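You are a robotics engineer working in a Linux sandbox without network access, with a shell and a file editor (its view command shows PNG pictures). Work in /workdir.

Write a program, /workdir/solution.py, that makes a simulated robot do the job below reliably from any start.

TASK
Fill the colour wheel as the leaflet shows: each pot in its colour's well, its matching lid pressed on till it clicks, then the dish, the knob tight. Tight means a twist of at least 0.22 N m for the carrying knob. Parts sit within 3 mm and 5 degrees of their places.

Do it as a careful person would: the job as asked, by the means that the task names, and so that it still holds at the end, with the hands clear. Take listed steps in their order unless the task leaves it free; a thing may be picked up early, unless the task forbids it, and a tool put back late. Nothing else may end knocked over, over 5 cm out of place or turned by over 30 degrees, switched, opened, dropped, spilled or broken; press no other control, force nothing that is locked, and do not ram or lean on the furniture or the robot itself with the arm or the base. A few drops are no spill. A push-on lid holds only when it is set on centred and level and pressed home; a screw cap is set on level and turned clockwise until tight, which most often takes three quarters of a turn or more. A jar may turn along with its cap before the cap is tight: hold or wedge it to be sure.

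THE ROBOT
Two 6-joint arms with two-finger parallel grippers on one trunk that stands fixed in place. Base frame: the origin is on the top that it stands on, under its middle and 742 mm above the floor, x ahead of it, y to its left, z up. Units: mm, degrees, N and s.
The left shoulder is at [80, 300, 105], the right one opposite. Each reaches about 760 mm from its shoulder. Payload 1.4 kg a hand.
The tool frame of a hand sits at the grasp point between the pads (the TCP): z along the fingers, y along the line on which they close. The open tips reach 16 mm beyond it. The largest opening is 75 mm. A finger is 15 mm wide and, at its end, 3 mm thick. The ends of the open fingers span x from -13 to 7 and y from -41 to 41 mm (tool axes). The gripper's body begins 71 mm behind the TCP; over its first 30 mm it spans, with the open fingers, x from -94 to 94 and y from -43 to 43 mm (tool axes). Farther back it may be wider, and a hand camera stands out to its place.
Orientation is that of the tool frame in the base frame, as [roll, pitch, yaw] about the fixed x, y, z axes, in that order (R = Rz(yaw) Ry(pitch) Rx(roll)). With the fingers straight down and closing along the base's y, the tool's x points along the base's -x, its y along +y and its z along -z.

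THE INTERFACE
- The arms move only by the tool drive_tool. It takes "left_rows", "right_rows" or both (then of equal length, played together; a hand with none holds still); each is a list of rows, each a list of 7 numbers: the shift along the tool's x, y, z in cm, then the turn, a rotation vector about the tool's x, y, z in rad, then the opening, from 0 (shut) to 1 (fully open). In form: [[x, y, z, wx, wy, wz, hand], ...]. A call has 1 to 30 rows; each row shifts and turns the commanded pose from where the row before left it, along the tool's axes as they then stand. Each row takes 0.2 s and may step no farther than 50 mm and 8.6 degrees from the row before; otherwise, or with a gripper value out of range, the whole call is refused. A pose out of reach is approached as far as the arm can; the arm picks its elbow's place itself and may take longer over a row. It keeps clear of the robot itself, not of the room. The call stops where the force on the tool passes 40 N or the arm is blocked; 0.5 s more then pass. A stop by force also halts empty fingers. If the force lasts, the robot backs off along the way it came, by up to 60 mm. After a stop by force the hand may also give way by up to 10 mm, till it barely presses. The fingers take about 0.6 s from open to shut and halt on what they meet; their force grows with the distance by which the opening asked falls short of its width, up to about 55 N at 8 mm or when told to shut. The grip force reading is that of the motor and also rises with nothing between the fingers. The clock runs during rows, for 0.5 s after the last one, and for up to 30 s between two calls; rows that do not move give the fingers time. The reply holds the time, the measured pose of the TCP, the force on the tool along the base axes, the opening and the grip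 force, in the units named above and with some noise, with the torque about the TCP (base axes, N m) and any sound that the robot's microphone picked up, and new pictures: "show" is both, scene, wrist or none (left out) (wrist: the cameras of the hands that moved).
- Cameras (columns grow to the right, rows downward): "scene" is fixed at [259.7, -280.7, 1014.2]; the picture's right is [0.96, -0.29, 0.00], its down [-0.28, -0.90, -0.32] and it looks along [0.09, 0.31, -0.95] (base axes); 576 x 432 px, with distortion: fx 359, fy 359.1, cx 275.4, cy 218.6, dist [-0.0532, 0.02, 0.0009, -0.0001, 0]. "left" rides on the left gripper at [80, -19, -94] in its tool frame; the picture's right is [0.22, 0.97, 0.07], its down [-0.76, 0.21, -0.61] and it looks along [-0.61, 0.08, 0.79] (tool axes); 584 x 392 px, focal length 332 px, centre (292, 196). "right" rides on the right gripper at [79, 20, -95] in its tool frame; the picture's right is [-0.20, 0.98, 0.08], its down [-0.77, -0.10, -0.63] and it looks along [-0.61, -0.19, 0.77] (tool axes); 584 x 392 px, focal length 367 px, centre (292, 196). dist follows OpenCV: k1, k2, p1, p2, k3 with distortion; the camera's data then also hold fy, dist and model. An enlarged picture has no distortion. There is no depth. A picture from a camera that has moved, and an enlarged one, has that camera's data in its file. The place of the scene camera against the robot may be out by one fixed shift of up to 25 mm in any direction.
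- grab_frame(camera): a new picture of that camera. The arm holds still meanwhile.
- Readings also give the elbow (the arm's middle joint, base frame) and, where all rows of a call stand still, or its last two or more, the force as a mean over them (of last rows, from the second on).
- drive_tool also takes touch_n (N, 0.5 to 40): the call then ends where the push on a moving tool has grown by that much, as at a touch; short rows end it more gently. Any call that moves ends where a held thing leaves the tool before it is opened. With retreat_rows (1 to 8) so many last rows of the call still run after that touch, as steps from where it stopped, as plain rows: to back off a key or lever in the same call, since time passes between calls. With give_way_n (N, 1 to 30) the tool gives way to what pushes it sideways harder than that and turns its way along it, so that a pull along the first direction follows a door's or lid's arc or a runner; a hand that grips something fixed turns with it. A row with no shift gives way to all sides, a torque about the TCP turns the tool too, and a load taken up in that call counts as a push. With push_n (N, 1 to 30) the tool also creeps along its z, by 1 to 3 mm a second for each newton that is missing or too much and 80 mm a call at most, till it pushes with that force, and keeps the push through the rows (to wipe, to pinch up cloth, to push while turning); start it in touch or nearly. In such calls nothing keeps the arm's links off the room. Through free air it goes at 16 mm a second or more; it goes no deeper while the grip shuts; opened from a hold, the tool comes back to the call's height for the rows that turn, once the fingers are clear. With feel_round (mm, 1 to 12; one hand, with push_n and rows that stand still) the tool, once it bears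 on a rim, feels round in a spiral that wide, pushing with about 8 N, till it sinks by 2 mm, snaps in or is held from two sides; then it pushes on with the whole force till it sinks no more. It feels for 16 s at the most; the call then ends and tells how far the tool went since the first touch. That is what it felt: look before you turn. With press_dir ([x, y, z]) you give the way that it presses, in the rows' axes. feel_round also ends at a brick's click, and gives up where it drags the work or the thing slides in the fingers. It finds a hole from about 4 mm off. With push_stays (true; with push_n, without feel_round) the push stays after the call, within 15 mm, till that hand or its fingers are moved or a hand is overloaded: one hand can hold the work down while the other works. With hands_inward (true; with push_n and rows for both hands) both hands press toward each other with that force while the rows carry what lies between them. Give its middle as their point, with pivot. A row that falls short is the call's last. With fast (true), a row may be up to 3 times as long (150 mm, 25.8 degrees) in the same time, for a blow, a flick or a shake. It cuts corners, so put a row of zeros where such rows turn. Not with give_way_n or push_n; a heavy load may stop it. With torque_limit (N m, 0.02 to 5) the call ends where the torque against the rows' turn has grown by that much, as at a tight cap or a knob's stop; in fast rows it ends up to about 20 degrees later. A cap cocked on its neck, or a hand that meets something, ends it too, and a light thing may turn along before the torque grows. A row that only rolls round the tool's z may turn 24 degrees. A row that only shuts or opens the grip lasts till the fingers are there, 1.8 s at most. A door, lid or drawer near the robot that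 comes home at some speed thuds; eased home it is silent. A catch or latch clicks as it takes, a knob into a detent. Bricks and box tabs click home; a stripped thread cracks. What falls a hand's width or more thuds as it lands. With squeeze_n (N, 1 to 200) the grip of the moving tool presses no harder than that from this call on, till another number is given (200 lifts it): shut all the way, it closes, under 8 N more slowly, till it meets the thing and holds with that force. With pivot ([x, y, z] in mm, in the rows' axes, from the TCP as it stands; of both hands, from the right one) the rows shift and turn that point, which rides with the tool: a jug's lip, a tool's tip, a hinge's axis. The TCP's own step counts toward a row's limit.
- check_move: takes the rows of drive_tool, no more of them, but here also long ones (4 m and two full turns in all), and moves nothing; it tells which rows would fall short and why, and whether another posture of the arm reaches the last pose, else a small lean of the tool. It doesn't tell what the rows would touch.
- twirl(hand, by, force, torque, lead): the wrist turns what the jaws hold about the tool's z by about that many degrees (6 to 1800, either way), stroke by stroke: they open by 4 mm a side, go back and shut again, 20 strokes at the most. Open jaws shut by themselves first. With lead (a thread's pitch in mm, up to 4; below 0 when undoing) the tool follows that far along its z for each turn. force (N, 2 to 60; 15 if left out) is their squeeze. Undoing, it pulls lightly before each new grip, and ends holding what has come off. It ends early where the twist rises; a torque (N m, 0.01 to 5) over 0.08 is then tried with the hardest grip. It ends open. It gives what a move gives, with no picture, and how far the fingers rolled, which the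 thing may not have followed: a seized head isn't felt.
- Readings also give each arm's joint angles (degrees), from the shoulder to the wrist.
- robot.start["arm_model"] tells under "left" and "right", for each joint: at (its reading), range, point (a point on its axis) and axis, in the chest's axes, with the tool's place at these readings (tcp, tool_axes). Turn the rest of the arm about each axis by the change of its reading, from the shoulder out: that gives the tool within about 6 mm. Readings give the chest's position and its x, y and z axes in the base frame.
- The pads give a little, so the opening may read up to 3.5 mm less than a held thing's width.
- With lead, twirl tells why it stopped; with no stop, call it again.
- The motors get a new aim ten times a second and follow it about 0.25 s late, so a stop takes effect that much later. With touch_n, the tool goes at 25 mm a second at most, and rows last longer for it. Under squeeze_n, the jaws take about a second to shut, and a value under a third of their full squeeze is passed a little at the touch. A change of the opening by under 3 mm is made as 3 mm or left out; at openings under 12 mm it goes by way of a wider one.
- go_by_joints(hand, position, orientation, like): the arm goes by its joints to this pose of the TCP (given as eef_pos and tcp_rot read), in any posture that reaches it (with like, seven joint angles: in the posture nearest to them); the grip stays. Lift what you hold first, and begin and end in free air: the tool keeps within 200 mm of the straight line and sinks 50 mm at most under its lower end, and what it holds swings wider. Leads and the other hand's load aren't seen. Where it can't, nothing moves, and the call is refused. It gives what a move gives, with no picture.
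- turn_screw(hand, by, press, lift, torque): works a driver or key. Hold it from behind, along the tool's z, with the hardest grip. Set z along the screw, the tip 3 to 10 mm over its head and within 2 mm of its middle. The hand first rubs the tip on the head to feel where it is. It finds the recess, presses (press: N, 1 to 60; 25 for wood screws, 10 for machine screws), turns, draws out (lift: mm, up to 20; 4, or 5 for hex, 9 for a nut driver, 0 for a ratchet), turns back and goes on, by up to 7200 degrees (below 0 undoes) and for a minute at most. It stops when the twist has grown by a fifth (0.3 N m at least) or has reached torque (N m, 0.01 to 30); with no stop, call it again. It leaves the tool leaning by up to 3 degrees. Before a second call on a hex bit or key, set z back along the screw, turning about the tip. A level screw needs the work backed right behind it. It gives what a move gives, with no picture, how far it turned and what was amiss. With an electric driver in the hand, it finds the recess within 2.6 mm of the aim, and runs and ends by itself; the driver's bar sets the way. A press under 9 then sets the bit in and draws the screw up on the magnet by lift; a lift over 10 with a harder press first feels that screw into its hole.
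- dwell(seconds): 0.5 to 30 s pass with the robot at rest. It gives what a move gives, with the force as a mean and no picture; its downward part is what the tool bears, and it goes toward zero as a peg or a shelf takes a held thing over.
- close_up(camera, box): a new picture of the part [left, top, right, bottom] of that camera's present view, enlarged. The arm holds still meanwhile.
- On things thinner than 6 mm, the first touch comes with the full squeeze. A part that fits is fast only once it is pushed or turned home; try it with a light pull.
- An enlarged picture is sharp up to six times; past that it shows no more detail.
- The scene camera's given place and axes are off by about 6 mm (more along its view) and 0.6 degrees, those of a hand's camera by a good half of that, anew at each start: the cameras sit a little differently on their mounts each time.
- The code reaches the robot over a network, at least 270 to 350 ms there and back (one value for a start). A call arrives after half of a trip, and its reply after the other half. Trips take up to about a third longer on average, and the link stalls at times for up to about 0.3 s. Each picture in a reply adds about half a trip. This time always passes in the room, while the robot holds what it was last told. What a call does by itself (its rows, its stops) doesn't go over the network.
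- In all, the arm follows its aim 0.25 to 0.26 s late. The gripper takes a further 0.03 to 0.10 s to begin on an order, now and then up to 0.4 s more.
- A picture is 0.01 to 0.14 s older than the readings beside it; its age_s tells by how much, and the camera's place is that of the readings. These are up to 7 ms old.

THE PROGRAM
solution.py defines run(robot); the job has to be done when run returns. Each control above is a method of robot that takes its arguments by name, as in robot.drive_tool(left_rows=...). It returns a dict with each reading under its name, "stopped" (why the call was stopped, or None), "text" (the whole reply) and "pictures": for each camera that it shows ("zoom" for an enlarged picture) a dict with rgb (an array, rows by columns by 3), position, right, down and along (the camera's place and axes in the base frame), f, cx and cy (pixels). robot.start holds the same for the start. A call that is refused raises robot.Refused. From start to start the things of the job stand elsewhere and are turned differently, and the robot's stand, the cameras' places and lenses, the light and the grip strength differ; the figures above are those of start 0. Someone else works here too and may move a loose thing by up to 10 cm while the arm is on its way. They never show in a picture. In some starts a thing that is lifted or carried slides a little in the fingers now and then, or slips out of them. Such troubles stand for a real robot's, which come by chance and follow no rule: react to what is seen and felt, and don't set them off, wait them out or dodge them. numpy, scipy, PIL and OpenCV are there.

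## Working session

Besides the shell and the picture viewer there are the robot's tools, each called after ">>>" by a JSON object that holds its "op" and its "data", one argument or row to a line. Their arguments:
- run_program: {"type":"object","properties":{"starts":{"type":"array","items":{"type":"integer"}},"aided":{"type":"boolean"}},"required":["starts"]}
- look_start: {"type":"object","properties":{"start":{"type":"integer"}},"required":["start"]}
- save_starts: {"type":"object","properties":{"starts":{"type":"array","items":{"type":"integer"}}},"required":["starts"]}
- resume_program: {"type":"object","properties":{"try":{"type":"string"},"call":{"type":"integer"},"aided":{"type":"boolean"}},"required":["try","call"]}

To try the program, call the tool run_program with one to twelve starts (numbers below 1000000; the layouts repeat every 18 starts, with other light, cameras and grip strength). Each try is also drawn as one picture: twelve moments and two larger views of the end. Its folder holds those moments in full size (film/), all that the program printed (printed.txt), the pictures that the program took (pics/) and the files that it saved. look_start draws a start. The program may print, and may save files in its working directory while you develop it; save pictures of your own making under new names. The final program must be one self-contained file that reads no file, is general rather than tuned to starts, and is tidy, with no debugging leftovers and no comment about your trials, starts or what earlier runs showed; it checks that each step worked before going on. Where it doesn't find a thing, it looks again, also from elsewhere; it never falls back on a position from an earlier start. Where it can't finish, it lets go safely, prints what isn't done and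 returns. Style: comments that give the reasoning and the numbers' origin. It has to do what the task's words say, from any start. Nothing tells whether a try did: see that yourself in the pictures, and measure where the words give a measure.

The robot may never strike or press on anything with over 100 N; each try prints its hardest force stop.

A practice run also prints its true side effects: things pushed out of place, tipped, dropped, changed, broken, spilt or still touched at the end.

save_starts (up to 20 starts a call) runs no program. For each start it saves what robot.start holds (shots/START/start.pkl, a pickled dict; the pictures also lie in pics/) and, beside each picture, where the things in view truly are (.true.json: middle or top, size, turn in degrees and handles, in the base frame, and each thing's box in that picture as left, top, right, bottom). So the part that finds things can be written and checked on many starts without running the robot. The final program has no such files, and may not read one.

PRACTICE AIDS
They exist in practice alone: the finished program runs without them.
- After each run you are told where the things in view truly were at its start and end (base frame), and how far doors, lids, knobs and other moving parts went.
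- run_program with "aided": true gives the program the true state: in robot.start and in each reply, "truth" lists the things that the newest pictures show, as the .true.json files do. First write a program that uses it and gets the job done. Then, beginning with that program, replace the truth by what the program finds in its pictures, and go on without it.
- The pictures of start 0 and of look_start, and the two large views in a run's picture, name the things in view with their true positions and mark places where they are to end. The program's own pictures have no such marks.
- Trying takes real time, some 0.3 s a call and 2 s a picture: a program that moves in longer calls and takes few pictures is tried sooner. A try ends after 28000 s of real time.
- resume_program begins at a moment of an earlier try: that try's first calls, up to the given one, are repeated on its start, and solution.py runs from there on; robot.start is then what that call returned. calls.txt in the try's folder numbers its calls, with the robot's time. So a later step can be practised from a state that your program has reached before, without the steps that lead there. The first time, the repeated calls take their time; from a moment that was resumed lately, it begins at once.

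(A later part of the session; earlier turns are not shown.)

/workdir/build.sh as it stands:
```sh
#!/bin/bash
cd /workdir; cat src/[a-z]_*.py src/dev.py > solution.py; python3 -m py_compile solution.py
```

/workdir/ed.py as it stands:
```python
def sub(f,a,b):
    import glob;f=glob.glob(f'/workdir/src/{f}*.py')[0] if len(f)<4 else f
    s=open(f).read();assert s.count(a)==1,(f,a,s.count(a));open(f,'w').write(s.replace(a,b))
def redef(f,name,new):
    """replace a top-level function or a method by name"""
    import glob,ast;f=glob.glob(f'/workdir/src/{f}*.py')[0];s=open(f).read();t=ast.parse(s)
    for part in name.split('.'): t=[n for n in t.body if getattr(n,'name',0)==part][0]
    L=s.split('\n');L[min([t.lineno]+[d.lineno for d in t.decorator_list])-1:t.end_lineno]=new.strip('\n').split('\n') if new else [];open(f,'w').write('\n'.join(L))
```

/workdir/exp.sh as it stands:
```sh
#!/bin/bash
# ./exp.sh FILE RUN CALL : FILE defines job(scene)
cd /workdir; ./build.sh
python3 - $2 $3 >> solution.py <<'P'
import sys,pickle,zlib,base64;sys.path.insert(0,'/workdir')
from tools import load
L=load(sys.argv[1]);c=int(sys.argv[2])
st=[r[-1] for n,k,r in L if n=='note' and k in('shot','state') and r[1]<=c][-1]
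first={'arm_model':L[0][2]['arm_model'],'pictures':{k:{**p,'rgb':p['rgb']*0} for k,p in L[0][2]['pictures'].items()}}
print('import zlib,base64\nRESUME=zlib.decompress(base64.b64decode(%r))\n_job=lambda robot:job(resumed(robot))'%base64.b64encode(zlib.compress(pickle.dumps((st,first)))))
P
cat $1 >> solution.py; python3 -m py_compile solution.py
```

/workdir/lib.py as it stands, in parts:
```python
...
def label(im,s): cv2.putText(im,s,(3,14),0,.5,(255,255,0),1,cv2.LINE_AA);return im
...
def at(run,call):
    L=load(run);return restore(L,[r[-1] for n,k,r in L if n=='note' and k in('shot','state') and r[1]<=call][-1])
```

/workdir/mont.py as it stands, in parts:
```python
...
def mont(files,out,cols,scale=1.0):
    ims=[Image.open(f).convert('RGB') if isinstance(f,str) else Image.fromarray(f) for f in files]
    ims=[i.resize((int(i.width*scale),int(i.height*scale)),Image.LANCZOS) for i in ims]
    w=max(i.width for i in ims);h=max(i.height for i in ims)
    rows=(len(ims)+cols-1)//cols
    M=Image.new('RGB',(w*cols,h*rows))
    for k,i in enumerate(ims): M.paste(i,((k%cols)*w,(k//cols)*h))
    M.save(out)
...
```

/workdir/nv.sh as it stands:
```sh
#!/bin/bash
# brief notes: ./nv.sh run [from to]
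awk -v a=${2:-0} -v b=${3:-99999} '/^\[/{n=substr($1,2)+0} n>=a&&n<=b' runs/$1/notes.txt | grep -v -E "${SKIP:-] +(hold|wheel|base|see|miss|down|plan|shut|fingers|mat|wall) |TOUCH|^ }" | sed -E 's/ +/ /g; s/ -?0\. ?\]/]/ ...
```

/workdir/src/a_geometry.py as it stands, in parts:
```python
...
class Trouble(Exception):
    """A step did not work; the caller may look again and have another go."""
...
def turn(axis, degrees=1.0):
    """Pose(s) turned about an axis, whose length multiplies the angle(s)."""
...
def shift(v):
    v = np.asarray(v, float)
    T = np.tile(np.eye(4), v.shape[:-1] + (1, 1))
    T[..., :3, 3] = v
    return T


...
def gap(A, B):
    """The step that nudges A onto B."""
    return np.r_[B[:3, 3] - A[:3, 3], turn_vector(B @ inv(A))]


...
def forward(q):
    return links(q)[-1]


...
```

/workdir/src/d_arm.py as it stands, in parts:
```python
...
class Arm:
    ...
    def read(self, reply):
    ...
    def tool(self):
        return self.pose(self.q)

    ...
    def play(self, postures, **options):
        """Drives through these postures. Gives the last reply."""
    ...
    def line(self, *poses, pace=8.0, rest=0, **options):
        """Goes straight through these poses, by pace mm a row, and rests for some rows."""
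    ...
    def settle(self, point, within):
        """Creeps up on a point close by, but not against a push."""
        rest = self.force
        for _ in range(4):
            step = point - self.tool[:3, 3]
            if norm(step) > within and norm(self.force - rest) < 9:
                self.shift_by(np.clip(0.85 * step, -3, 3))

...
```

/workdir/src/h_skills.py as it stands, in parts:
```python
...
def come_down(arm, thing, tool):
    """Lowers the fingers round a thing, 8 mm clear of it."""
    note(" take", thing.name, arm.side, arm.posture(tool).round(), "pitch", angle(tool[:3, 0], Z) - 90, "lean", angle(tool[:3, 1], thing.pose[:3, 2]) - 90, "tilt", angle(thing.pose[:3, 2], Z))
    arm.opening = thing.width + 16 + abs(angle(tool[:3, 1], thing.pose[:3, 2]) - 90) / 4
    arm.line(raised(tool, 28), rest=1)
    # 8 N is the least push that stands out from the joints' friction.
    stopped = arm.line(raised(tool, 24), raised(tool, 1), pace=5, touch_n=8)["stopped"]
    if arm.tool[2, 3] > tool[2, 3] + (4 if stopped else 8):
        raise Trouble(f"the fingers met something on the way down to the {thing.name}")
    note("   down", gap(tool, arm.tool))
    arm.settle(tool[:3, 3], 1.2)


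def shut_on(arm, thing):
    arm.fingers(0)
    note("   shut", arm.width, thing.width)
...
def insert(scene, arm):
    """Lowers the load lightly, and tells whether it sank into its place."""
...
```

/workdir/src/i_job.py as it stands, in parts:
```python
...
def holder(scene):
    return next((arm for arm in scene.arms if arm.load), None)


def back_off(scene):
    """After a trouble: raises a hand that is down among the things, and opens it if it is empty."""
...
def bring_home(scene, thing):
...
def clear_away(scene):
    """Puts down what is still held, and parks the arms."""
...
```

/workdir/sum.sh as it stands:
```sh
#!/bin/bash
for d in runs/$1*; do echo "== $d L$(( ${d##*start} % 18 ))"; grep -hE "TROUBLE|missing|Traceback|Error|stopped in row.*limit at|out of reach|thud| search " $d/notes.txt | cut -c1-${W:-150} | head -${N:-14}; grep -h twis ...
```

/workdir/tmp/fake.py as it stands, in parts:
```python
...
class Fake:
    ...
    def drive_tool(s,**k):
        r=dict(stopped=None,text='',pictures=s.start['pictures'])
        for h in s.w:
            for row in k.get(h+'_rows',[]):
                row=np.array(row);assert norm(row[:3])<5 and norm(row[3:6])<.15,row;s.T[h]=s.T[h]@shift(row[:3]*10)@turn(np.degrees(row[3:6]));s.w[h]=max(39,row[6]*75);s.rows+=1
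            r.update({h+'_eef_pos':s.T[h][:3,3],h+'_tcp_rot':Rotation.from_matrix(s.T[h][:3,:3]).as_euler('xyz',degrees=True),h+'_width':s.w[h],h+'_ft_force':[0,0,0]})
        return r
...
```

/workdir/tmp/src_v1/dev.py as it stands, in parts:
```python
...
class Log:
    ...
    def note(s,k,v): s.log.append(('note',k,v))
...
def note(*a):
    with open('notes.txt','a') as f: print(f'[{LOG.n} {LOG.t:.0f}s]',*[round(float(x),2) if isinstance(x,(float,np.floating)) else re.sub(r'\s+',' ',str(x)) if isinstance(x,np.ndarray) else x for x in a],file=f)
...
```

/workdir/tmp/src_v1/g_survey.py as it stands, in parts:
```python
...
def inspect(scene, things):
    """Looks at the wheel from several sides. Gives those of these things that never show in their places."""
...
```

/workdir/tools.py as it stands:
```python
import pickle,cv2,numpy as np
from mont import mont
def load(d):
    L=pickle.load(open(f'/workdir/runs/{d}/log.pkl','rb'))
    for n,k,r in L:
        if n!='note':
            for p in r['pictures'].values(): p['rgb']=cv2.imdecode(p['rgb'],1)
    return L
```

>>> {"op": "run_program", "data": {
  "starts": [243,244,245,246,247,248]
}}

```text
start 243: the program ran to its end; ended at 1577 s after 624 calls; force stops 0; side effects: none; picture: runs/061_start243/film.png
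truly, at the start (base frame, mm): red paint pot middle [289.0, 225.0, 25.0], turned -162.0 degrees; orange paint pot middle [256.0, 306.0, 19.0], turned 93.0 degrees; yellow paint pot middle [472.0, 206.0, 25.0], turned -123.0 degrees; green paint pot middle [593.0, 247.0, 25.0], turned -98.0 degrees; teal paint pot middle [259.0, 173.0, 20.0], turned 124.0 degrees; blue paint pot middle [437.0, -246.0, 25.0], turned 50.0 degrees; purple paint pot middle [456.0, 416.0, 19.0], turned 152.0 degrees; pink paint pot middle [416.0, 238.0, 25.0], turned -19.0 degrees; mixing dish middle [545.0, -311.0, 18.0], turned -40.0 degrees; red pot lid middle [349.0, -292.0, 13.0], turned 20.0 degrees; orange pot lid middle [292.0, -300.0, 13.0], turned 6.0 degrees; yellow pot lid middle [582.0, -106.0, 13.0], turned 56.0 degrees; green pot lid middle [271.0, -12.0, 13.0], turned -82.0 degrees; teal pot lid middle [277.0, -207.0, 13.0], turned -171.0 degrees; blue pot lid middle [278.0, 75.0, 13.0], turned -97.0 degrees; purple pot lid middle [410.0, -103.0, 13.0], turned 35.0 degrees
truly, at the end (base frame, mm): red paint pot middle [534.0, 29.0, 40.0], turned 149.0 degrees; yellow paint pot middle [455.0, -48.0, 40.0], turned -151.0 degrees; green paint pot middle [400.0, -24.0, 40.0], turned -137.0 degrees; teal paint pot middle [378.0, 32.0, 40.0], turned 37.0 degrees; blue paint pot middle [402.0, 86.0, 40.0], turned 90.0 degrees; purple paint pot middle [457.0, 107.0, 40.0], turned 66.0 degrees; pink paint pot middle [513.0, 84.0, 40.0], turned -30.0 degrees; mixing dish middle [455.0, 30.0, 84.0], turned 0.0 degrees; red pot lid middle [534.0, 29.0, 58.0], turned 61.0 degrees; yellow pot lid middle [455.0, -48.0, 58.0], turned 56.0 degrees; green pot lid middle [400.0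, -24.0, 58.0], turned -41.0 degrees; teal pot lid middle [378.0, 32.0, 58.0], turned -141.0 degrees; blue pot lid middle [402.0, 86.0, 58.0], turned -65.0 degrees; purple pot lid middle [457.0, 107.0, 58.0], turned 36.0 degrees; pink pot lid middle [513.0, 84.0, 58.0], turned -72.0 degrees; carrying knob middle [456.0, 30.0, 109.0], turned 27.0 degrees
Trying again, as the teal pot is not where it was.
The colour wheel is filled and its knob is tight.

start 244: the program ran to its end; ended at 1770 s after 686 calls; force stops 0; side effects: none; picture: runs/061_start244/film.png
truly, at the start (base frame, mm): red paint pot middle [331.0, 268.0, 22.0], turned -77.0 degrees; orange paint pot middle [310.0, 305.0, 22.0], turned -178.0 degrees; yellow paint pot middle [592.0, 368.0, 22.0], turned 160.0 degrees; green paint pot middle [636.0, -65.0, 22.0], turned -78.0 degrees; teal paint pot middle [604.0, 297.0, 22.0], turned 24.0 degrees; blue paint pot middle [581.0, 436.0, 22.0], turned 62.0 degrees; purple paint pot middle [368.0, 451.0, 22.0], turned 110.0 degrees; pink paint pot middle [539.0, 365.0, 22.0], turned -172.0 degrees; mixing dish middle [589.0, -218.0, 16.0], turned -138.0 degrees; red pot lid middle [475.0, -73.0, 11.0], turned -83.0 degrees; orange pot lid middle [342.0, -80.0, 11.0], turned -40.0 degrees; yellow pot lid middle [334.0, -149.0, 11.0], turned -30.0 degrees; green pot lid middle [314.0, -295.0, 7.0], turned 4.0 degrees; teal pot lid middle [388.0, -318.0, 11.0], turned -162.0 degrees; blue pot lid middle [325.0, 131.0, 11.0], turned 147.0 degrees; purple pot lid middle [325.0, 43.0, 11.0], turned 125.0 degrees
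truly, at the end (base frame, mm): orange paint pot middle [551.0, 18.0, 38.0], turned -169.0 degrees; yellow paint pot middle [496.0, -7.0, 38.0], turned 129.0 degrees; green paint pot middle [440.0, 13.0, 38.0], turned -76.0 degrees; teal paint pot middle [414.0, 67.0, 38.0], turned -16.0 degrees; blue paint pot middle [434.0, 124.0, 38.0], turned 1.0 degrees; purple paint pot middle [489.0, 150.0, 38.0], turned 0.0 degrees; mixing dish middle [491.0, 71.0, 82.0], turned -87.0 degrees; orange pot lid middle [551.0, 18.0, 55.0], turned -39.0 degrees; yellow pot lid middle [496.0, -7.0, 55.0], turned -19.0 degrees; green pot lid middle [440.0, 13.0, 55.0], turned 73.0 degrees; teal pot lid middle [414.0, 67.0, 55.0], turned -101.0 degrees; blue pot lid middle [434.0, 124.0, 55.0], turned 146.0 degrees; purple pot lid middle [489.0, 150.0, 55.0], turned 138.0 degrees; pink pot lid middle [545.0, 129.0, 55.0], turned 102.0 degrees; carrying knob middle [492.0, 71.0, 107.0], turned -116.0 degrees
Trying again, as the blue pot slipped out.
Trying again, as the green lid slipped out.
The colour wheel is filled and its knob is tight.

start 245: the program ran to its end; ended at 1647 s after 621 calls; force stops 0; side effects: none; picture: runs/061_start245/film.png
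truly, at the start (base frame, mm): red paint pot middle [679.0, 169.0, 22.0], turned 169.0 degrees; orange paint pot middle [496.0, 52.0, 22.0], turned -101.0 degrees; yellow paint pot middle [558.0, 149.0, 22.0], turned -159.0 degrees; green paint pot middle [323.0, 149.0, 11.0], turned 158.0 degrees; teal paint pot middle [581.0, 194.0, 22.0], turned 94.0 degrees; blue paint pot middle [403.0, 147.0, 22.0], turned 87.0 degrees; purple paint pot middle [426.0, -275.0, 22.0], turned -130.0 degrees; pink paint pot middle [415.0, 231.0, 22.0], turned -79.0 degrees; mixing dish middle [495.0, -441.0, 16.0], turned -26.0 degrees; red pot lid middle [289.0, -228.0, 11.0], turned 99.0 degrees; orange pot lid middle [213.0, -425.0, 6.0], turned -31.0 degrees; yellow pot lid middle [360.0, -417.0, 11.0], turned 31.0 degrees; green pot lid middle [314.0, -344.0, 11.0], turned -27.0 degrees; teal pot lid middle [233.0, -308.0, 7.0], turned -93.0 degrees; blue pot lid middle [364.0, -223.0, 11.0], turned -157.0 degrees; purple pot lid middle [291.0, -34.0, 6.0], turned -71.0 degrees
truly, at the end (base frame, mm): red paint pot middle [545.0, -115.0, 37.0], turned 150.0 degrees; orange paint pot middle [510.0, -164.0, 37.0], turned -120.0 degrees; yellow paint pot middle [452.0, -174.0, 37.0], turned 141.0 degrees; green paint pot middle [403.0, -140.0, 37.0], turned 129.0 degrees; teal paint pot middle [392.0, -81.0, 37.0], turned 43.0 degrees; blue paint pot middle [427.0, -32.0, 37.0], turned 78.0 degrees; purple paint pot middle [485.0, -23.0, 37.0], turned -100.0 degrees; pink paint pot middle [535.0, -56.0, 37.0], turned -104.0 degrees; mixing dish middle [469.0, -98.0, 81.0], turned 33.0 degrees; orange pot lid middle [510.0, -164.0, 55.0], turned 132.0 degrees; yellow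 pot lid middle [452.0, -174.0, 55.0], turned 71.0 degrees; green pot lid middle [403.0, -140.0, 55.0], turned 21.0 degrees; teal pot lid middle [392.0, -81.0, 55.0], turned 70.0 degrees; blue pot lid middle [427.0, -32.0, 55.0], turned -126.0 degrees; purple pot lid middle [485.0, -23.0, 55.0], turned -178.0 degrees; carrying knob middle [469.0, -98.0, 106.0], turned 165.0 degrees
Trying again, as a pose is out of reach.
The colour wheel is filled and its knob is tight.

start 246: the program ran to its end; ended at 1594 s after 614 calls; force stops 0; side effects: none; picture: runs/061_start246/film.png
truly, at the start (base frame, mm): red paint pot middle [488.0, -50.0, 24.0], turned 25.0 degrees; orange paint pot middle [432.0, 448.0, 24.0], turned -59.0 degrees; yellow paint pot middle [361.0, 511.0, 12.0], turned 110.0 degrees; green paint pot middle [560.0, 239.0, 24.0], turned -30.0 degrees; teal paint pot middle [444.0, 304.0, 24.0], turned 25.0 degrees; blue paint pot middle [276.0, 448.0, 24.0], turned 108.0 degrees; purple paint pot middle [514.0, 407.0, 24.0], turned 46.0 degrees; pink paint pot middle [388.0, 371.0, 24.0], turned -161.0 degrees; mixing dish middle [538.0, -157.0, 17.0], turned -116.0 degrees; red pot lid middle [257.0, 2.0, 8.0], turned 180.0 degrees; orange pot lid middle [311.0, -289.0, 6.0], turned -119.0 degrees; green pot lid middle [286.0, -44.0, 12.0], turned 27.0 degrees; teal pot lid middle [244.0, 172.0, 12.0], turned 53.0 degrees; blue pot lid middle [392.0, -202.0, 12.0], turned 155.0 degrees; purple pot lid middle [328.0, -179.0, 12.0], turned 167.0 degrees; pink pot lid middle [356.0, -40.0, 12.0], turned 86.0 degrees
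truly, at the end (base frame, mm): red paint pot middle [501.0, 137.0, 39.0], turned 27.0 degrees; orange paint pot middle [491.0, 79.0, 39.0], turned -79.0 degrees; yellow paint pot middle [442.0, 43.0, 39.0], turned 0.0 degrees; green paint pot middle [383.0, 53.0, 39.0], turned -52.0 degrees; teal paint pot middle [347.0, 103.0, 39.0], turned -35.0 degrees; blue paint pot middle [357.0, 163.0, 39.0], turned 78.0 degrees; mixing dish middle [424.0, 120.0, 83.0], turned -77.0 degrees; red pot lid middle [501.0, 137.0, 57.0], turned -87.0 degrees; orange pot lid middle [491.0, 79.0, 57.0], turned -38.0 degrees; yellow pot lid middle [442.0, 43.0, 57.0], turned -37.0 degrees; green pot lid middle [383.0, 53.0, 57.0], turned 86.0 degrees; teal pot lid middle [347.0, 103.0, 57.0], turned 64.0 degrees; blue pot lid middle [357.0, 163.0, 57.0], turned -164.0 degrees; purple pot lid middle [407.0, 197.0, 57.0], turned -153.0 degrees; pink pot lid middle [467.0, 186.0, 57.0], turned 86.0 degrees; carrying knob middle [424.0, 120.0, 108.0], turned 174.0 degrees
Trying again, as the yellow pot is not where it was.
The colour wheel is filled and its knob is tight.

start 247: the program ran to its end; ended at 1625 s after 615 calls; force stops 0; side effects: none; picture: runs/061_start247/film.png
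truly, at the start (base frame, mm): red paint pot middle [451.0, 278.0, 23.0], turned -74.0 degrees; orange paint pot middle [670.0, 132.0, 23.0], turned -10.0 degrees; yellow paint pot middle [661.0, 20.0, 23.0], turned 56.0 degrees; green paint pot middle [564.0, 316.0, 23.0], turned -15.0 degrees; teal paint pot middle [420.0, 321.0, 23.0], turned 123.0 degrees; blue paint pot middle [329.0, -18.0, 23.0], turned 78.0 degrees; purple paint pot middle [644.0, 239.0, 23.0], turned -62.0 degrees; pink paint pot middle [329.0, 124.0, 11.0], turned 153.0 degrees; mixing dish middle [511.0, -316.0, 16.0], turned 52.0 degrees; red pot lid middle [307.0, -236.0, 10.0], turned 55.0 degrees; orange pot lid middle [411.0, 172.0, 10.0], turned 46.0 degrees; yellow pot lid middle [323.0, -422.0, 6.0], turned 74.0 degrees; green pot lid middle [329.0, 46.0, 7.0], turned -61.0 degrees; teal pot lid middle [279.0, -398.0, 10.0], turned 29.0 degrees; blue pot lid middle [365.0, -378.0, 10.0], turned 176.0 degrees; purple pot lid middle [408.0, -242.0, 10.0], turned 163.0 degrees
truly, at the end (base frame, mm): red paint pot middle [580.0, -73.0, 39.0], turned -66.0 degrees; orange paint pot middle [544.0, -126.0, 39.0], turned -40.0 degrees; yellow paint pot middle [482.0, -138.0, 39.0], turned 54.0 degrees; green paint pot middle [430.0, -101.0, 39.0], turned -145.0 degrees; teal paint pot middle [418.0, -39.0, 39.0], turned 83.0 degrees; blue paint pot middle [453.0, 13.0, 39.0], turned 70.0 degrees; purple paint pot middle [516.0, 24.0, 39.0], turned -73.0 degrees; pink paint pot middle [567.0, -12.0, 39.0], turned 154.0 degrees; mixing dish middle [498.0, -56.0, 85.0], turned 78.0 degrees; red pot lid middle [580.0, -73.0, 57.0], turned 35.0 degrees; orange pot lid middle [544.0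, -126.0, 57.0], turned 25.0 degrees; yellow pot lid middle [482.0, -138.0, 57.0], turned 165.0 degrees; green pot lid middle [430.0, -101.0, 57.0], turned -169.0 degrees; teal pot lid middle [418.0, -39.0, 57.0], turned 111.0 degrees; blue pot lid middle [453.0, 13.0, 57.0], turned -130.0 degrees; purple pot lid middle [516.0, 24.0, 57.0], turned -178.0 degrees
Trying again, as the fingers met something on the way down to the yellow pot.
The colour wheel is filled and its knob is tight.

start 248: the program ran to its end; ended at 1624 s after 621 calls; force stops 0; side effects: none; picture: runs/061_start248/film.png
truly, at the start (base frame, mm): red paint pot middle [267.0, 316.0, 18.0], turned -71.0 degrees; orange paint pot middle [259.0, 207.0, 18.0], turned -114.0 degrees; yellow paint pot middle [581.0, 317.0, 24.0], turned -17.0 degrees; green paint pot middle [474.0, 376.0, 24.0], turned -119.0 degrees; teal paint pot middle [320.0, 189.0, 24.0], turned -17.0 degrees; blue paint pot middle [526.0, -172.0, 24.0], turned 178.0 degrees; purple paint pot middle [468.0, 167.0, 24.0], turned -179.0 degrees; pink paint pot middle [350.0, 399.0, 24.0], turned -169.0 degrees; mixing dish middle [534.0, -302.0, 17.0], turned 62.0 degrees; red pot lid middle [445.0, -191.0, 12.0], turned -60.0 degrees; orange pot lid middle [374.0, -264.0, 12.0], turned 113.0 degrees; yellow pot lid middle [349.0, -179.0, 12.0], turned -149.0 degrees; green pot lid middle [277.0, -30.0, 12.0], turned -83.0 degrees; teal pot lid middle [326.0, -310.0, 12.0], turned -9.0 degrees; purple pot lid middle [266.0, 141.0, 8.0], turned 99.0 degrees; pink pot lid middle [268.0, -346.0, 12.0], turned -82.0 degrees
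truly, at the end (base frame, mm): orange paint pot middle [507.0, -39.0, 39.0], turned 154.0 degrees; yellow paint pot middle [450.0, -60.0, 39.0], turned -57.0 degrees; green paint pot middle [396.0, -35.0, 39.0], turned -159.0 degrees; teal paint pot middle [375.0, 20.0, 39.0], turned -37.0 degrees; blue paint pot middle [401.0, 74.0, 39.0], turned -142.0 degrees; purple paint pot middle [457.0, 95.0, 39.0], turned -149.0 degrees; mixing dish middle [453.0, 17.0, 83.0], turned 89.0 degrees; red pot lid middle [531.0, 15.0, 56.0], turned -31.0 degrees; orange pot lid middle [507.0, -39.0, 56.0], turned 133.0 degrees; yellow pot lid middle [450.0, -60.0, 56.0], turned -137.0 degrees; green pot lid middle [396.0, -35.0, 56.0], turned -113.0 degrees; teal pot lid middle [375.0, 20.0, 56.0], turned 39.0 degrees; blue pot lid middle [401.0, 74.0, 56.0], turned -122.0 degrees; purple pot lid middle [457.0, 95.0, 56.0], turned 66.0 degrees; pink pot lid middle [511.0, 70.0, 56.0], turned -41.0 degrees; carrying knob middle [453.0, 17.0, 107.0], turned 138.0 degrees
The colour wheel is filled and its knob is tight.
```

```bash
cd /workdir; ./sum.sh 061; grep -h -E "pulled" runs/061*/notes.txt | cut -c1-40 | tr '\n' ' '; echo; for r in 245 247; do n=$(grep -h TROUBLE runs/061_start$r/notes.txt | head -1 | sed -E 's/^\[([0-9]+).*/\1/'); SKIP="] +(hold|wheel)" ./nv.sh 061_start$r $((n-3)) $((n+7)); echo; done
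```

```text
== runs/061_start243 L9
[143 402s] TROUBLE the teal pot is not where it was
[149 418s]  search teal pot 3 (np.float64(0.73), array([-192.2,  140.1,   -3.3]), np.float64(26.7043639090971))
[616 1558s]   twist 0.37 32.8
pecks 25 snaps 8 setdowns 1 strokes 17 [624 1577s] cpu 134.89
== runs/061_start244 L10
[180 507s] TROUBLE the blue pot slipped out
[190 538s]  search blue pot 3 (np.float64(0.6463492063492065), array([121.2, 368.2,  25.8]), np.float64(85.45984130642897))
[354 938s] TROUBLE the green lid slipped out
[362 962s]  search green lid 3 (np.float64(0.7235294117647059), array([-152.2, -281.5,   -1.6]), np.float64(0.046065054941192105))
[679 1751s]   twist 0.31 33.5
pecks 21 snaps 8 setdowns 3 strokes 18 [686 1770s] cpu 161.26
== runs/061_start245 L11
[361 951s] TROUBLE a pose is out of reach
[614 1627s]   twist 0.32 32.9
pecks 22 snaps 8 setdowns 1 strokes 20 [621 1647s] cpu 114.0
== runs/061_start246 L12
[105 328s] TROUBLE the yellow pot is not where it was
[114 359s]  search yellow pot 3 (np.float64(0.7013888888888888), array([ 26.3, 400.8, -11.3]), np.float64(0.8018674063803252))
[606 1573s]   twist 0.32 33.3
pecks 25 snaps 8 setdowns 0 strokes 20 [614 1594s] cpu 127.07
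== runs/061_start247 L13
[145 449s] TROUBLE the fingers met something on the way down to the yellow pot
[608 1605s]   twist 0.31 34.7
pecks 18 snaps 8 setdowns 2 strokes 18 [615 1625s] cpu 138.04
== runs/061_start248 L14
[614 1606s]   twist 0.33 33.5
pecks 22 snaps 8 setdowns 1 strokes 18 [621 1624s] cpu 111.33
[521 1280s]   pulled 12.5 [ 3.3 -1.7 20. [525 1291s]   pulled 2.19 [-3.7 -0.2 9.  [526 1293s]   pulled 2.19 [-3.7 -0.2 9.  [577 1478s]   pulled 2.17 [-3.4 -0.1 7.9 [578 1480s]   pulled 2.37 [-3.5 0.4 8.1  [498 1274s]   pulled 1.97 [-3.4 -1.1 10. [499 1276s]   pulled 1.86 [-4. -0.5 10.5 [505 1258s]   pulled 0.46 [-1.8 -1.6 9.3 [506 1260s]   pulled 0.64 [-1.9 -1.6 9.5 [495 1285s]   pulled 11.6 [ 0.7 2.9 17.6 [502 1301s]   pulled 1.88 [-4.4 -1.7 7.8 [503 1303s]   pulled 1.98 [-4.5 -1.8 7.9 [504 1293s]   pulled 17.82 [ 3.1 -1.5 25 [508 1304s]   pulled 1.61 [-4.4 1.4 8.9  [509 1306s]   pulled 1.6 [-4.5 1.1 8.9 0 
[359 943s] plan teal lid held cost 2.63 direct 2.63 stops 1
[359 943s] put teal lid final [34. 29. 80. 61. -0. 5.]
[361 951s] base [ 0.4 0.1 -0.4 0.1 -0.2] 0.69
[361 951s] TROUBLE a pose is out of reach
[363 954s] plan teal lid held cost 3.83 direct 3.83 stops 1
[363 954s] put teal lid final [43. 31. 80. 69. -8. 76.]
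[365 960s] base [ 0. -0. -0.1 -0. 0.2] 0.59
[366 963s] levelled [-0.6 -2.9 -1.2 -1.3 -3.1]

[143 444s] see yellow pot 0.88 [-0.9 1.7 2.5] at [146.4 108.6 1.6] tilt 0.51
[143 444s] plan yellow pot cost 14.2 direct 14.2 stops 10
[143 444s] take yellow pot left [-26. 56. 54. 17. -4. -19.] pitch 48.17 lean -12.0 tilt 0.51
[145 449s] TROUBLE the fingers met something on the way down to the yellow pot
[148 454s] plan yellow pot cost 20.18 direct 20.18 stops 82
[150 463s] see yellow pot 0.82 [0.7 3.4 0.2] at [147.1 112. 1.8] tilt 0.6
[150 463s] plan yellow pot cost 18.77 direct 18.77 stops 10
[150 463s] take yellow pot left [-24. 58. 50. 20. -5. -5.] pitch 50.0 lean 0.0 tilt 0.6
[152 468s] down [ 2.4 -0.4 5.1 -0.3 -0.5 0.1]
```

```bash
cd /workdir && cat > tmp/s102.py <<'E'
from lib import *
for run,call in (('057_start237',289),('057_start237',296),('061_start247',145),('061_start247',152)):
    L=load(run)
    C={r['call']:(n,k,r) for n,k,r in L if n!='note'}
    S=at(run,call-1)
    for c in range(call-2,call+3):
        n,k,r=C[c];a=S.arms['right_rows' in k];q0=a.read(C[c-1][2]) and a.q;a.read(r)
        T=forward(q0)
        for row in k[a.side+'_rows']: T=T@shift(np.array(row[:3])*10)@turn(np.degrees(row[3:6]))
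        print(run,c,len(k[a.side+'_rows']),'asked',(T-forward(q0))[:3,3],'got',(forward(a.q)-forward(q0))[:3,3],'F',a.force,r['stopped'])
E
./py tmp/s102.py
```

```text
057_start237 287 1 asked [0. 0. 0.] got [-0.  -0.  -1.2] F [1.64 0.46 1.3 ] None
057_start237 288 2 asked [ 0.07 -1.62 -6.93] got [ -0.9  -1.4 -12.5] F [ 7.1  2.2 -0.4] None
057_start237 289 6 asked [  4.58  -4.87 -21.36] got [  6.1  -3.7 -13.1] F [-0.4  0.5  1.3] None
057_start237 290 2 asked [ 0. -0. -0.] got [ 0.4  0.2 -0.8] F [-2.83 -0.78  0.59] None
057_start237 291 7 asked [ 0.4  -0.25 33.51] got [-0.5  0.4 26.2] F [ 5.5  2.5 -0.2] None
057_start237 294 1 asked [0. 0. 0.] got [ 0.2  0.1 -0.5] F [-7.65 -2.32 -1.29] None
057_start237 295 4 asked [  0.67  -3.81 -16.88] got [ -3.7  -5.1 -25.7] F [7.7 2.5 0.7] None
057_start237 296 7 asked [  5.11   1.73 -16.97] got [  5.6   1.9 -11. ] F [1.3 1.2 0.8] None
057_start237 297 2 asked [-0. -0. -0.] got [ 0.1  0.  -0.9] F [0.22 0.01 0.51] None
057_start237 298 7 asked [ 0.14  0.04 32.41] got [-1.2  1.2 27. ] F [ 3.1  1.3 -0.8] None
061_start247 143 1 asked [ 0.  0. -0.] got [ 0.2 -0.1  0.3] F [-6.61  3.23 -1.07] None
061_start247 144 3 asked [ -5.48   1.34 -11.56] got [ -8.2   3.2 -19.4] F [ 6.4 -3.5  0.2] None
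061_start247 145 7 asked [  7.51   2.1  -18.14] got [ 8.7  0.  -9.1] F [ 0.3 -0.5  1.9] None
061_start247 146 2 asked [ 0. -0. -0.] got [ 0.7 -0.5  0.1] F [-2.31  0.79  1.07] None
061_start247 147 7 asked [ 0.15  0.78 33.93] got [-1.5  2.1 24.9] F [ 2.8 -1.8 -0.7] None
061_start247 150 1 asked [0. 0. 0.] got [-0.8  0.5 -0.7] F [-7.17  3.1  -1.37] None
061_start247 151 4 asked [  1.42   2.7  -17.61] got [ -1.8   3.8 -25.1] F [-1.3  0.1 -0.5] None
061_start247 152 7 asked [  5.04  -2.32 -16.34] got [  5.2  -2.4 -14.4] F [ 3.7 -2.1  0.4] None
061_start247 153 3 asked [-1.86  0.71 -2.92] got [-1.8  0.4 -6.7] F [ 2.  -1.1 -1. ] None
061_start247 154 2 asked [-0.31  0.31  1.56] got [-0.2 -0.1  1.6] F [ 6.8 -3.3  0. ] None
```

```bash
cd /workdir && cat > tmp/e2.py <<'E'
import sys;sys.path.insert(0,'/workdir')
from ed import *
sub('h_','''    if arm.tool[2, 3] > tool[2, 3] + (4 if stopped else 8):
        raise Trouble(f"the fingers met something on the way down to the {thing.name}")
    note("   down", gap(tool, arm.tool))
    arm.settle(tool[:3, 3], 1.2)
''','''    note("   down", gap(tool, arm.tool))
    if not stopped or arm.tool[2, 3] < tool[2, 3] + 4:
        arm.settle(tool[:3, 3], 1.2)
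    if arm.tool[2, 3] > tool[2, 3] + (4 if stopped else 6):
        raise Trouble(f"the fingers met something on the way down to the {thing.name}")
''')
E
python3 tmp/e2.py; cat exp/drop.py; grep -h -c "dish slipped" runs/04[3-9]*/notes.txt runs/050*/notes.txt | tr '\n' ' '; echo; grep -h -c "knob slipped" runs/04[3-9]*/notes.txt runs/050*/notes.txt | tr '\n' ' '; echo; cat runs/05[1-367]*/printed.txt runs/061*/printed.txt runs/04[478]*/printed.txt | grep slipped | sort | uniq -c
```

```text
_paced,_play=paced,Arm.play
_rng=np.random.default_rng(int(time.time()));_dropped=set()
def _dplay(s,P,**o):
    if s.load and len(P)>11 and not o and isinstance(P,np.ndarray) and norm((s.pose(P[-1])@s.hold-s.load.place)[:2,3])<15 and norm((s.held-s.load.place)[:2,3])>40 and s.load not in _dropped and _rng.random()<DROP.get(type(s.load).__name__,0):
        _dropped.add(s.load);k=int(_rng.uniform(.15,1)*(len(P)-2));t=s.load
        Q=forward(np.r_[[s.q],P[:k+2]]);rows=[np.r_[d[:3,3]/10,np.radians(turn_vector(d)),(j>=k)*(t.width+4)/75].tolist() for j,d in enumerate(inv(Q[:-1])@Q[1:])]
        for j in range(0,len(rows),30): s.read(s.robot.drive_tool(**{s.side+'_rows':rows[j:j+30]}))
        note('DROP',t.name,s.held[:3,3]);s.robot.drive_tool(**{s.side+'_rows':[[0]*6+[rows[-1][-1]]]*2},show='wrist')
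        return _play(s,[s.q]*3)
    return _play(s,P,**o)
Arm.play=_dplay
0 0 0 0 0 0 1 1 0 0 0 0 0 0 0 0 0 0 0 0 0 0 0 0 0 1 0 1 0 0 0 0 0 0 0 
0 0 0 0 0 0 1 1 0 0 0 0 0 0 0 0 0 0 0 0 0 0 0 0 0 1 0 1 1 0 1 1 0 0 2 
      1 Trying again, as the blue pot slipped out.
      1 Trying again, as the green lid slipped out.
      2 Trying again, as the orange pot slipped out.
      1 Trying again, as the pink pot slipped out.
      1 Trying again, as the purple pot slipped out.
      1 Trying again, as the red pot slipped out.
      1 Trying again, as the yellow lid slipped out.
      2 Trying again, as the yellow pot slipped out.
```

```bash
cd /workdir && ./nv.sh 061_start248 488 504 | cut -c1-140; cat > exp/k1.py <<'E'

def job(scene):
    scene.wheel.home = True
    arm = holder(scene); t = arm.load
    arm.line(shift(OFF) @ arm.tool)
    arm.robot.drive_tool(**{arm.side+'_rows':[[0]*6+[(t.width+4)/75]]*3},show='wrist')
    try: arm.play([arm.q]*3)
    except Trouble as e: print(e); back_off(scene)
    try:
        bring_home(scene, t)
        print(inspect(scene, [t]))
    except Trouble as e: print('STOP', e)
    clear_away(scene)
OFF=[-25,25,0]
E
```

```text
[489 1251s] check dish [-0.2 -0. 0.3 -0.3 0.1] 0.66 0.1
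[492 1265s] take knob left [-7. 38. 78. 30. 3. 3.] pitch 34.1 lean 0.0 tilt 0.13
[498 1276s] put knob final [-36. 25. 79. 42. 2. 2.]
[501 1285s] levelled [-3. 0.6 -4.7 0.8 0.7]
[502 1286s] poised 0 [-2.7 -0.6 7.6 0.5 0.8] [-1.7 0.7]
[503 1291s] set on [ 1.7 -1.1 8. -0. -0.3] [-2.8 2.3 7.5]
[504 1293s] pulled 17.82 [ 3.1 -1.5 25.8 0. -0.4] [-3.4 1.9 -0.5]
```

```bash
cd /workdir && ./exp.sh exp/k1.py 061_start248 500
```

```text
(no output)
```

>>> {"op": "resume_program", "data": {
  "try": "061_start248",
  "call": 500
}}

```text
start 248: the program ran to its end; ended at 2258 s after 220 calls; force stops 0; side effects: none; picture: runs/062_start248/film.png
truly, at the start (base frame, mm): red paint pot middle [267.0, 316.0, 18.0], turned -71.0 degrees; orange paint pot middle [259.0, 207.0, 18.0], turned -114.0 degrees; yellow paint pot middle [581.0, 317.0, 24.0], turned -17.0 degrees; green paint pot middle [474.0, 376.0, 24.0], turned -119.0 degrees; teal paint pot middle [320.0, 189.0, 24.0], turned -17.0 degrees; blue paint pot middle [526.0, -172.0, 24.0], turned 178.0 degrees; purple paint pot middle [468.0, 167.0, 24.0], turned -179.0 degrees; pink paint pot middle [350.0, 399.0, 24.0], turned -169.0 degrees; mixing dish middle [534.0, -302.0, 17.0], turned 62.0 degrees; red pot lid middle [445.0, -191.0, 12.0], turned -60.0 degrees; orange pot lid middle [374.0, -264.0, 12.0], turned 113.0 degrees; yellow pot lid middle [349.0, -179.0, 12.0], turned -149.0 degrees; green pot lid middle [277.0, -30.0, 12.0], turned -83.0 degrees; teal pot lid middle [326.0, -310.0, 12.0], turned -9.0 degrees; purple pot lid middle [266.0, 141.0, 8.0], turned 99.0 degrees; pink pot lid middle [268.0, -346.0, 12.0], turned -82.0 degrees
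truly, at the end (base frame, mm): orange paint pot middle [507.0, -39.0, 39.0], turned 155.0 degrees; yellow paint pot middle [450.0, -60.0, 39.0], turned -57.0 degrees; green paint pot middle [396.0, -35.0, 39.0], turned -159.0 degrees; teal paint pot middle [375.0, 20.0, 39.0], turned -37.0 degrees; blue paint pot middle [400.0, 74.0, 39.0], turned -141.0 degrees; mixing dish middle [452.0, 17.0, 83.0], turned 89.0 degrees; red pot lid middle [530.0, 15.0, 56.0], turned -31.0 degrees; orange pot lid middle [507.0, -39.0, 56.0], turned 134.0 degrees; yellow pot lid middle [450.0, -60.0, 56.0], turned -137.0 degrees; green pot lid middle [396.0, -35.0, 56.0], turned -113.0 degrees; teal pot lid middle [375.0, 20.0, 56.0], turned 40.0 degrees; blue pot lid middle [400.0, 74.0, 56.0], turned -122.0 degrees; purple pot lid middle [456.0, 95.0, 56.0], turned 67.0 degrees; carrying knob middle [437.0, 62.0, 93.0], turned 37.0 degrees
the knob slipped out
Trying again, as the knob is not where it was.
Trying again, as the knob is out of the hands' reach.
Trying again, as the knob is not where it was.
Trying again, as the knob is not where it was.
Trying again, as the knob is out of the hands' reach.
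Trying again, as the knob is not where it was.
Trying again, as the knob is not where it was.
Trying again, as the fingers missed the knob.
Trying again, as the fingers missed the knob.
Trying again, as the fingers missed the knob.
Trying again, as the fingers missed the knob.
Trying again, as the fingers missed the knob.
Trying again, as the knob is not where it was.
Trying again, as the knob is out of the hands' reach.
Trying again, as the knob is out of the hands' reach.
Trying again, as the knob is out of the hands' reach.
Trying again, as the knob is out of the hands' reach.
Trying again, as the knob is out of the hands' reach.
STOP the knob could not be put in its place
```

```bash
cd /workdir && SKIP="] +(hold|wheel|route|check|base)" ./nv.sh 062_start248 0 110 | cut -c1-150 | sed 's/np.float64//g' | head -50; ./py show.py 062_start248 hover all 1 0 4 >/dev/null 2>&1; cat show.py
```

```text
[0 1282s] resumed [ 0. -0. -0. 0. -0.]
[0 1282s] resumed [ 0. -0. 0.1 -0.2 0.1 -0.4]
[17 1337s] plan knob cost 32.0 direct 32.0 stops 91
[20 1359s] see knob 0.35 [ 2.7 0. -4.9] at [ 2.7 0. 82.1] tilt 0.39
[20 1359s] TROUBLE the knob is not where it was
[44 1442s] search knob 3 ((0.5), array([60.5, 92.5, 21. ]), (106.41566820445833))
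[44 1442s] plan knob cost inf direct inf stops 181
[44 1442s] TROUBLE the knob is out of the hands' reach
[51 1479s] search knob 3 ((0.5279069767441861), array([193.8, 126. , 27.5]), (50.51458751198265))
[51 1479s] plan knob cost 70.13 direct inf stops 181
[53 1502s] see knob 0.36 [17.8 23.1 12. ] at [211.6 149.1 39.5] tilt 91.93
[53 1502s] TROUBLE the knob is not where it was
[60 1524s] search knob 3 ((0.4979381443298969), array([178.4, 110.2, 62.1]), (59.16551592681022))
[60 1524s] plan knob cost 43.39 direct inf stops 171
[62 1548s] see knob 0.38 [ -9.3 -22.7 -4.7] at [169.1 87.5 57.4] tilt 21.54
[62 1548s] TROUBLE the knob is not where it was
[68 1563s] search knob 3 ((0.5511627906976745), array([81.3, 19.1, 5.4]), (67.34268803095728))
[68 1563s] plan knob cost inf direct inf stops 181
[68 1563s] TROUBLE the knob is out of the hands' reach
[75 1599s] search knob 3 ((0.4625), array([-42. , 35.1, 81.9]), (54.11574215945625))
[75 1599s] plan knob cost 31.42 direct inf stops 91
[77 1616s] see knob 0.43 [10.8 25.7 8.4] at [-31.2 60.8 90.3] tilt 92.55
[77 1616s] TROUBLE the knob is not where it was
[86 1652s] search knob 3 ((0.4666666666666667), array([-63.5, 51.9, 73.5]), (38.44307143742401))
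[86 1652s] plan knob cost 36.33 direct inf stops 171
[88 1674s] see knob 0.32 [-2. 3.8 -0.6] at [-65.5 55.7 72.9] tilt 67.87
[88 1674s] TROUBLE the knob is not where it was
[94 1690s] search knob 3 ((0.5590909090909091), array([ 78.4, -56. , 48.2]), (31.607372301727548))
[94 1690s] plan knob cost 43.44 direct inf stops 171
[97 1718s] plan knob cost 42.5 direct inf stops 171
[97 1718s] take knob right [ 26. 37. 74. 35. -2. -29.] pitch 34.1 lean -12.0 tilt 31.61
[99 1734s] down [-2.2 -0.1 -0.1 0. 0.1]
[102 1738s] shut 0.0 34.51
[102 1738s] TROUBLE the fingers missed the knob
[105 1744s] plan knob cost 45.03 direct inf stops 181
[107 1761s] see knob 0.49 [-2.3 6.3 -1.3] at [ 76.2 -49.7 46.9] tilt 29.4
[107 1761s] FLIP knob
[107 1761s] plan knob cost 76.63 direct inf stops 181
[109 1779s] plan knob cost 75.74 direct inf stops 181
[109 1779s] take knob right [ 21. 53. 44. 60. 16. -33.] pitch 13.94 lean 24.0 tilt 150.6
# ./py show.py run names(comma|all) calls(a-b,c|all) [zoom crop cols]
from lib import *
run,names,calls=sys.argv[1:4];k,crop,cols=[float(x) for x in sys.argv[4:7]] or (1,0,3)
calls=None if calls=='all' else [c for r in calls.split(',') for c in range(int(r.split('-')[0]),int(r.split('-')[-1])+1)]
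o=[label(draw(v,it,k,(it[-1][0].middle(it[-1][1]),int(crop)) if crop else None),f'{c} {n}') for n,c,S,v,it,p in shots(run,None if names=='all' else names.split(','),calls)]
mont(o[:30],'tmp/a.png',int(cols))
```

```bash
cd /workdir && cat > tmp/lp.py <<'E'
# ./py tmp/lp.py RUN from to cols scale : raw pictures by call number
from lib import *
run,a,b,cols,sc=sys.argv[1],*map(float,sys.argv[2:6])
o=[label(cv2.resize(list(r['pictures'].values())[0]['rgb'],None,fx=sc,fy=sc,interpolation=cv2.INTER_AREA),str(r['call'])) for n,k,r in load(run)[1:] if n!='note' and r['pictures'] and a<=r['call']<=b]
mont(o[:30],'tmp/a.png',int(cols))
E
./py tmp/lp.py 062_start248 0 44 4 0.6; SKIP=XXX ./nv.sh 062_start248 0 44 | grep -E "check|wheel" | cut -c1-120
```

```text
[6 1297s] wheel [ 1.6 4.2 -0.3 0.7 0.1 0.3] 0.61
[6 1297s] check knob [ 0.9 -0.5 0.6 0.1 1.1] 0.24 1.2
[9 1309s] wheel [-0.8 -3.4 -0. 0.5 -0.2 0.4] 0.67
[9 1309s] check knob [ 0. 1. 0.5 2.9 2.5 -0.1] 0.26 1.14
[11 1313s] wheel [ 1.8 1.2 0.3 0.5 -0.5 -0.1] 0.6
[11 1313s] check knob [-2.1 0.7 -1.4 -1.7 -2.] 0.22 2.58
[14 1325s] wheel [-3.6 -0.2 -1. 0.4 -0.1 -0.3] 0.67
[14 1325s] check knob [-0.4 2.2 -0.2 0. 2.5] 0.23 2.29
[17 1337s] wheel [ 1.9 -1.3 -1.4 0.1 -0.1 0.2] 0.61
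[17 1337s] check knob [ 0. -0.7 -1.3 2.8 2.5] 0.36 1.47
[22 1366s] wheel [-0.2 1.4 1.5 0.5 -0.1 -0.3] 0.7
[22 1366s] check knob [-0.5 -0. 0.7 0.6 -2.1] 0.11 0.52
[25 1378s] wheel [ 0.6 -0.3 0.7 0.5 -0.2 0.4] 0.6
[25 1378s] check knob [-0.7 1. -0.5 2.2 -0.7] 0.14 1.34
[27 1382s] wheel [ 0.1 -0.9 0.3 0.3 -0.3 -0.2] 0.59
[27 1382s] check knob [-0.8 -0.9 -0.1 1.7 -1.6] 0.16 1.16
[30 1393s] wheel [-1.7 1.5 -1.1 0.5 -0.3] 0.67
[30 1393s] check knob [ 0.3 0.5 0.4 1.2 3.9] 0.18 0.71
[33 1405s] wheel [ 1.4 -0.8 -0.2 0.3 -0.1 0.2] 0.64
[33 1405s] check knob [-0.2 -0.6 -1. 4.2 -1.7] 0.32 1.22
[36 1415s] wheel [ 1. -1. -0.7 0.4 -0.3 -0.5] 0.64
[36 1415s] check knob [-0.9 -0.8 -0.9 -1.6 -1.6] 0.3 1.47
```

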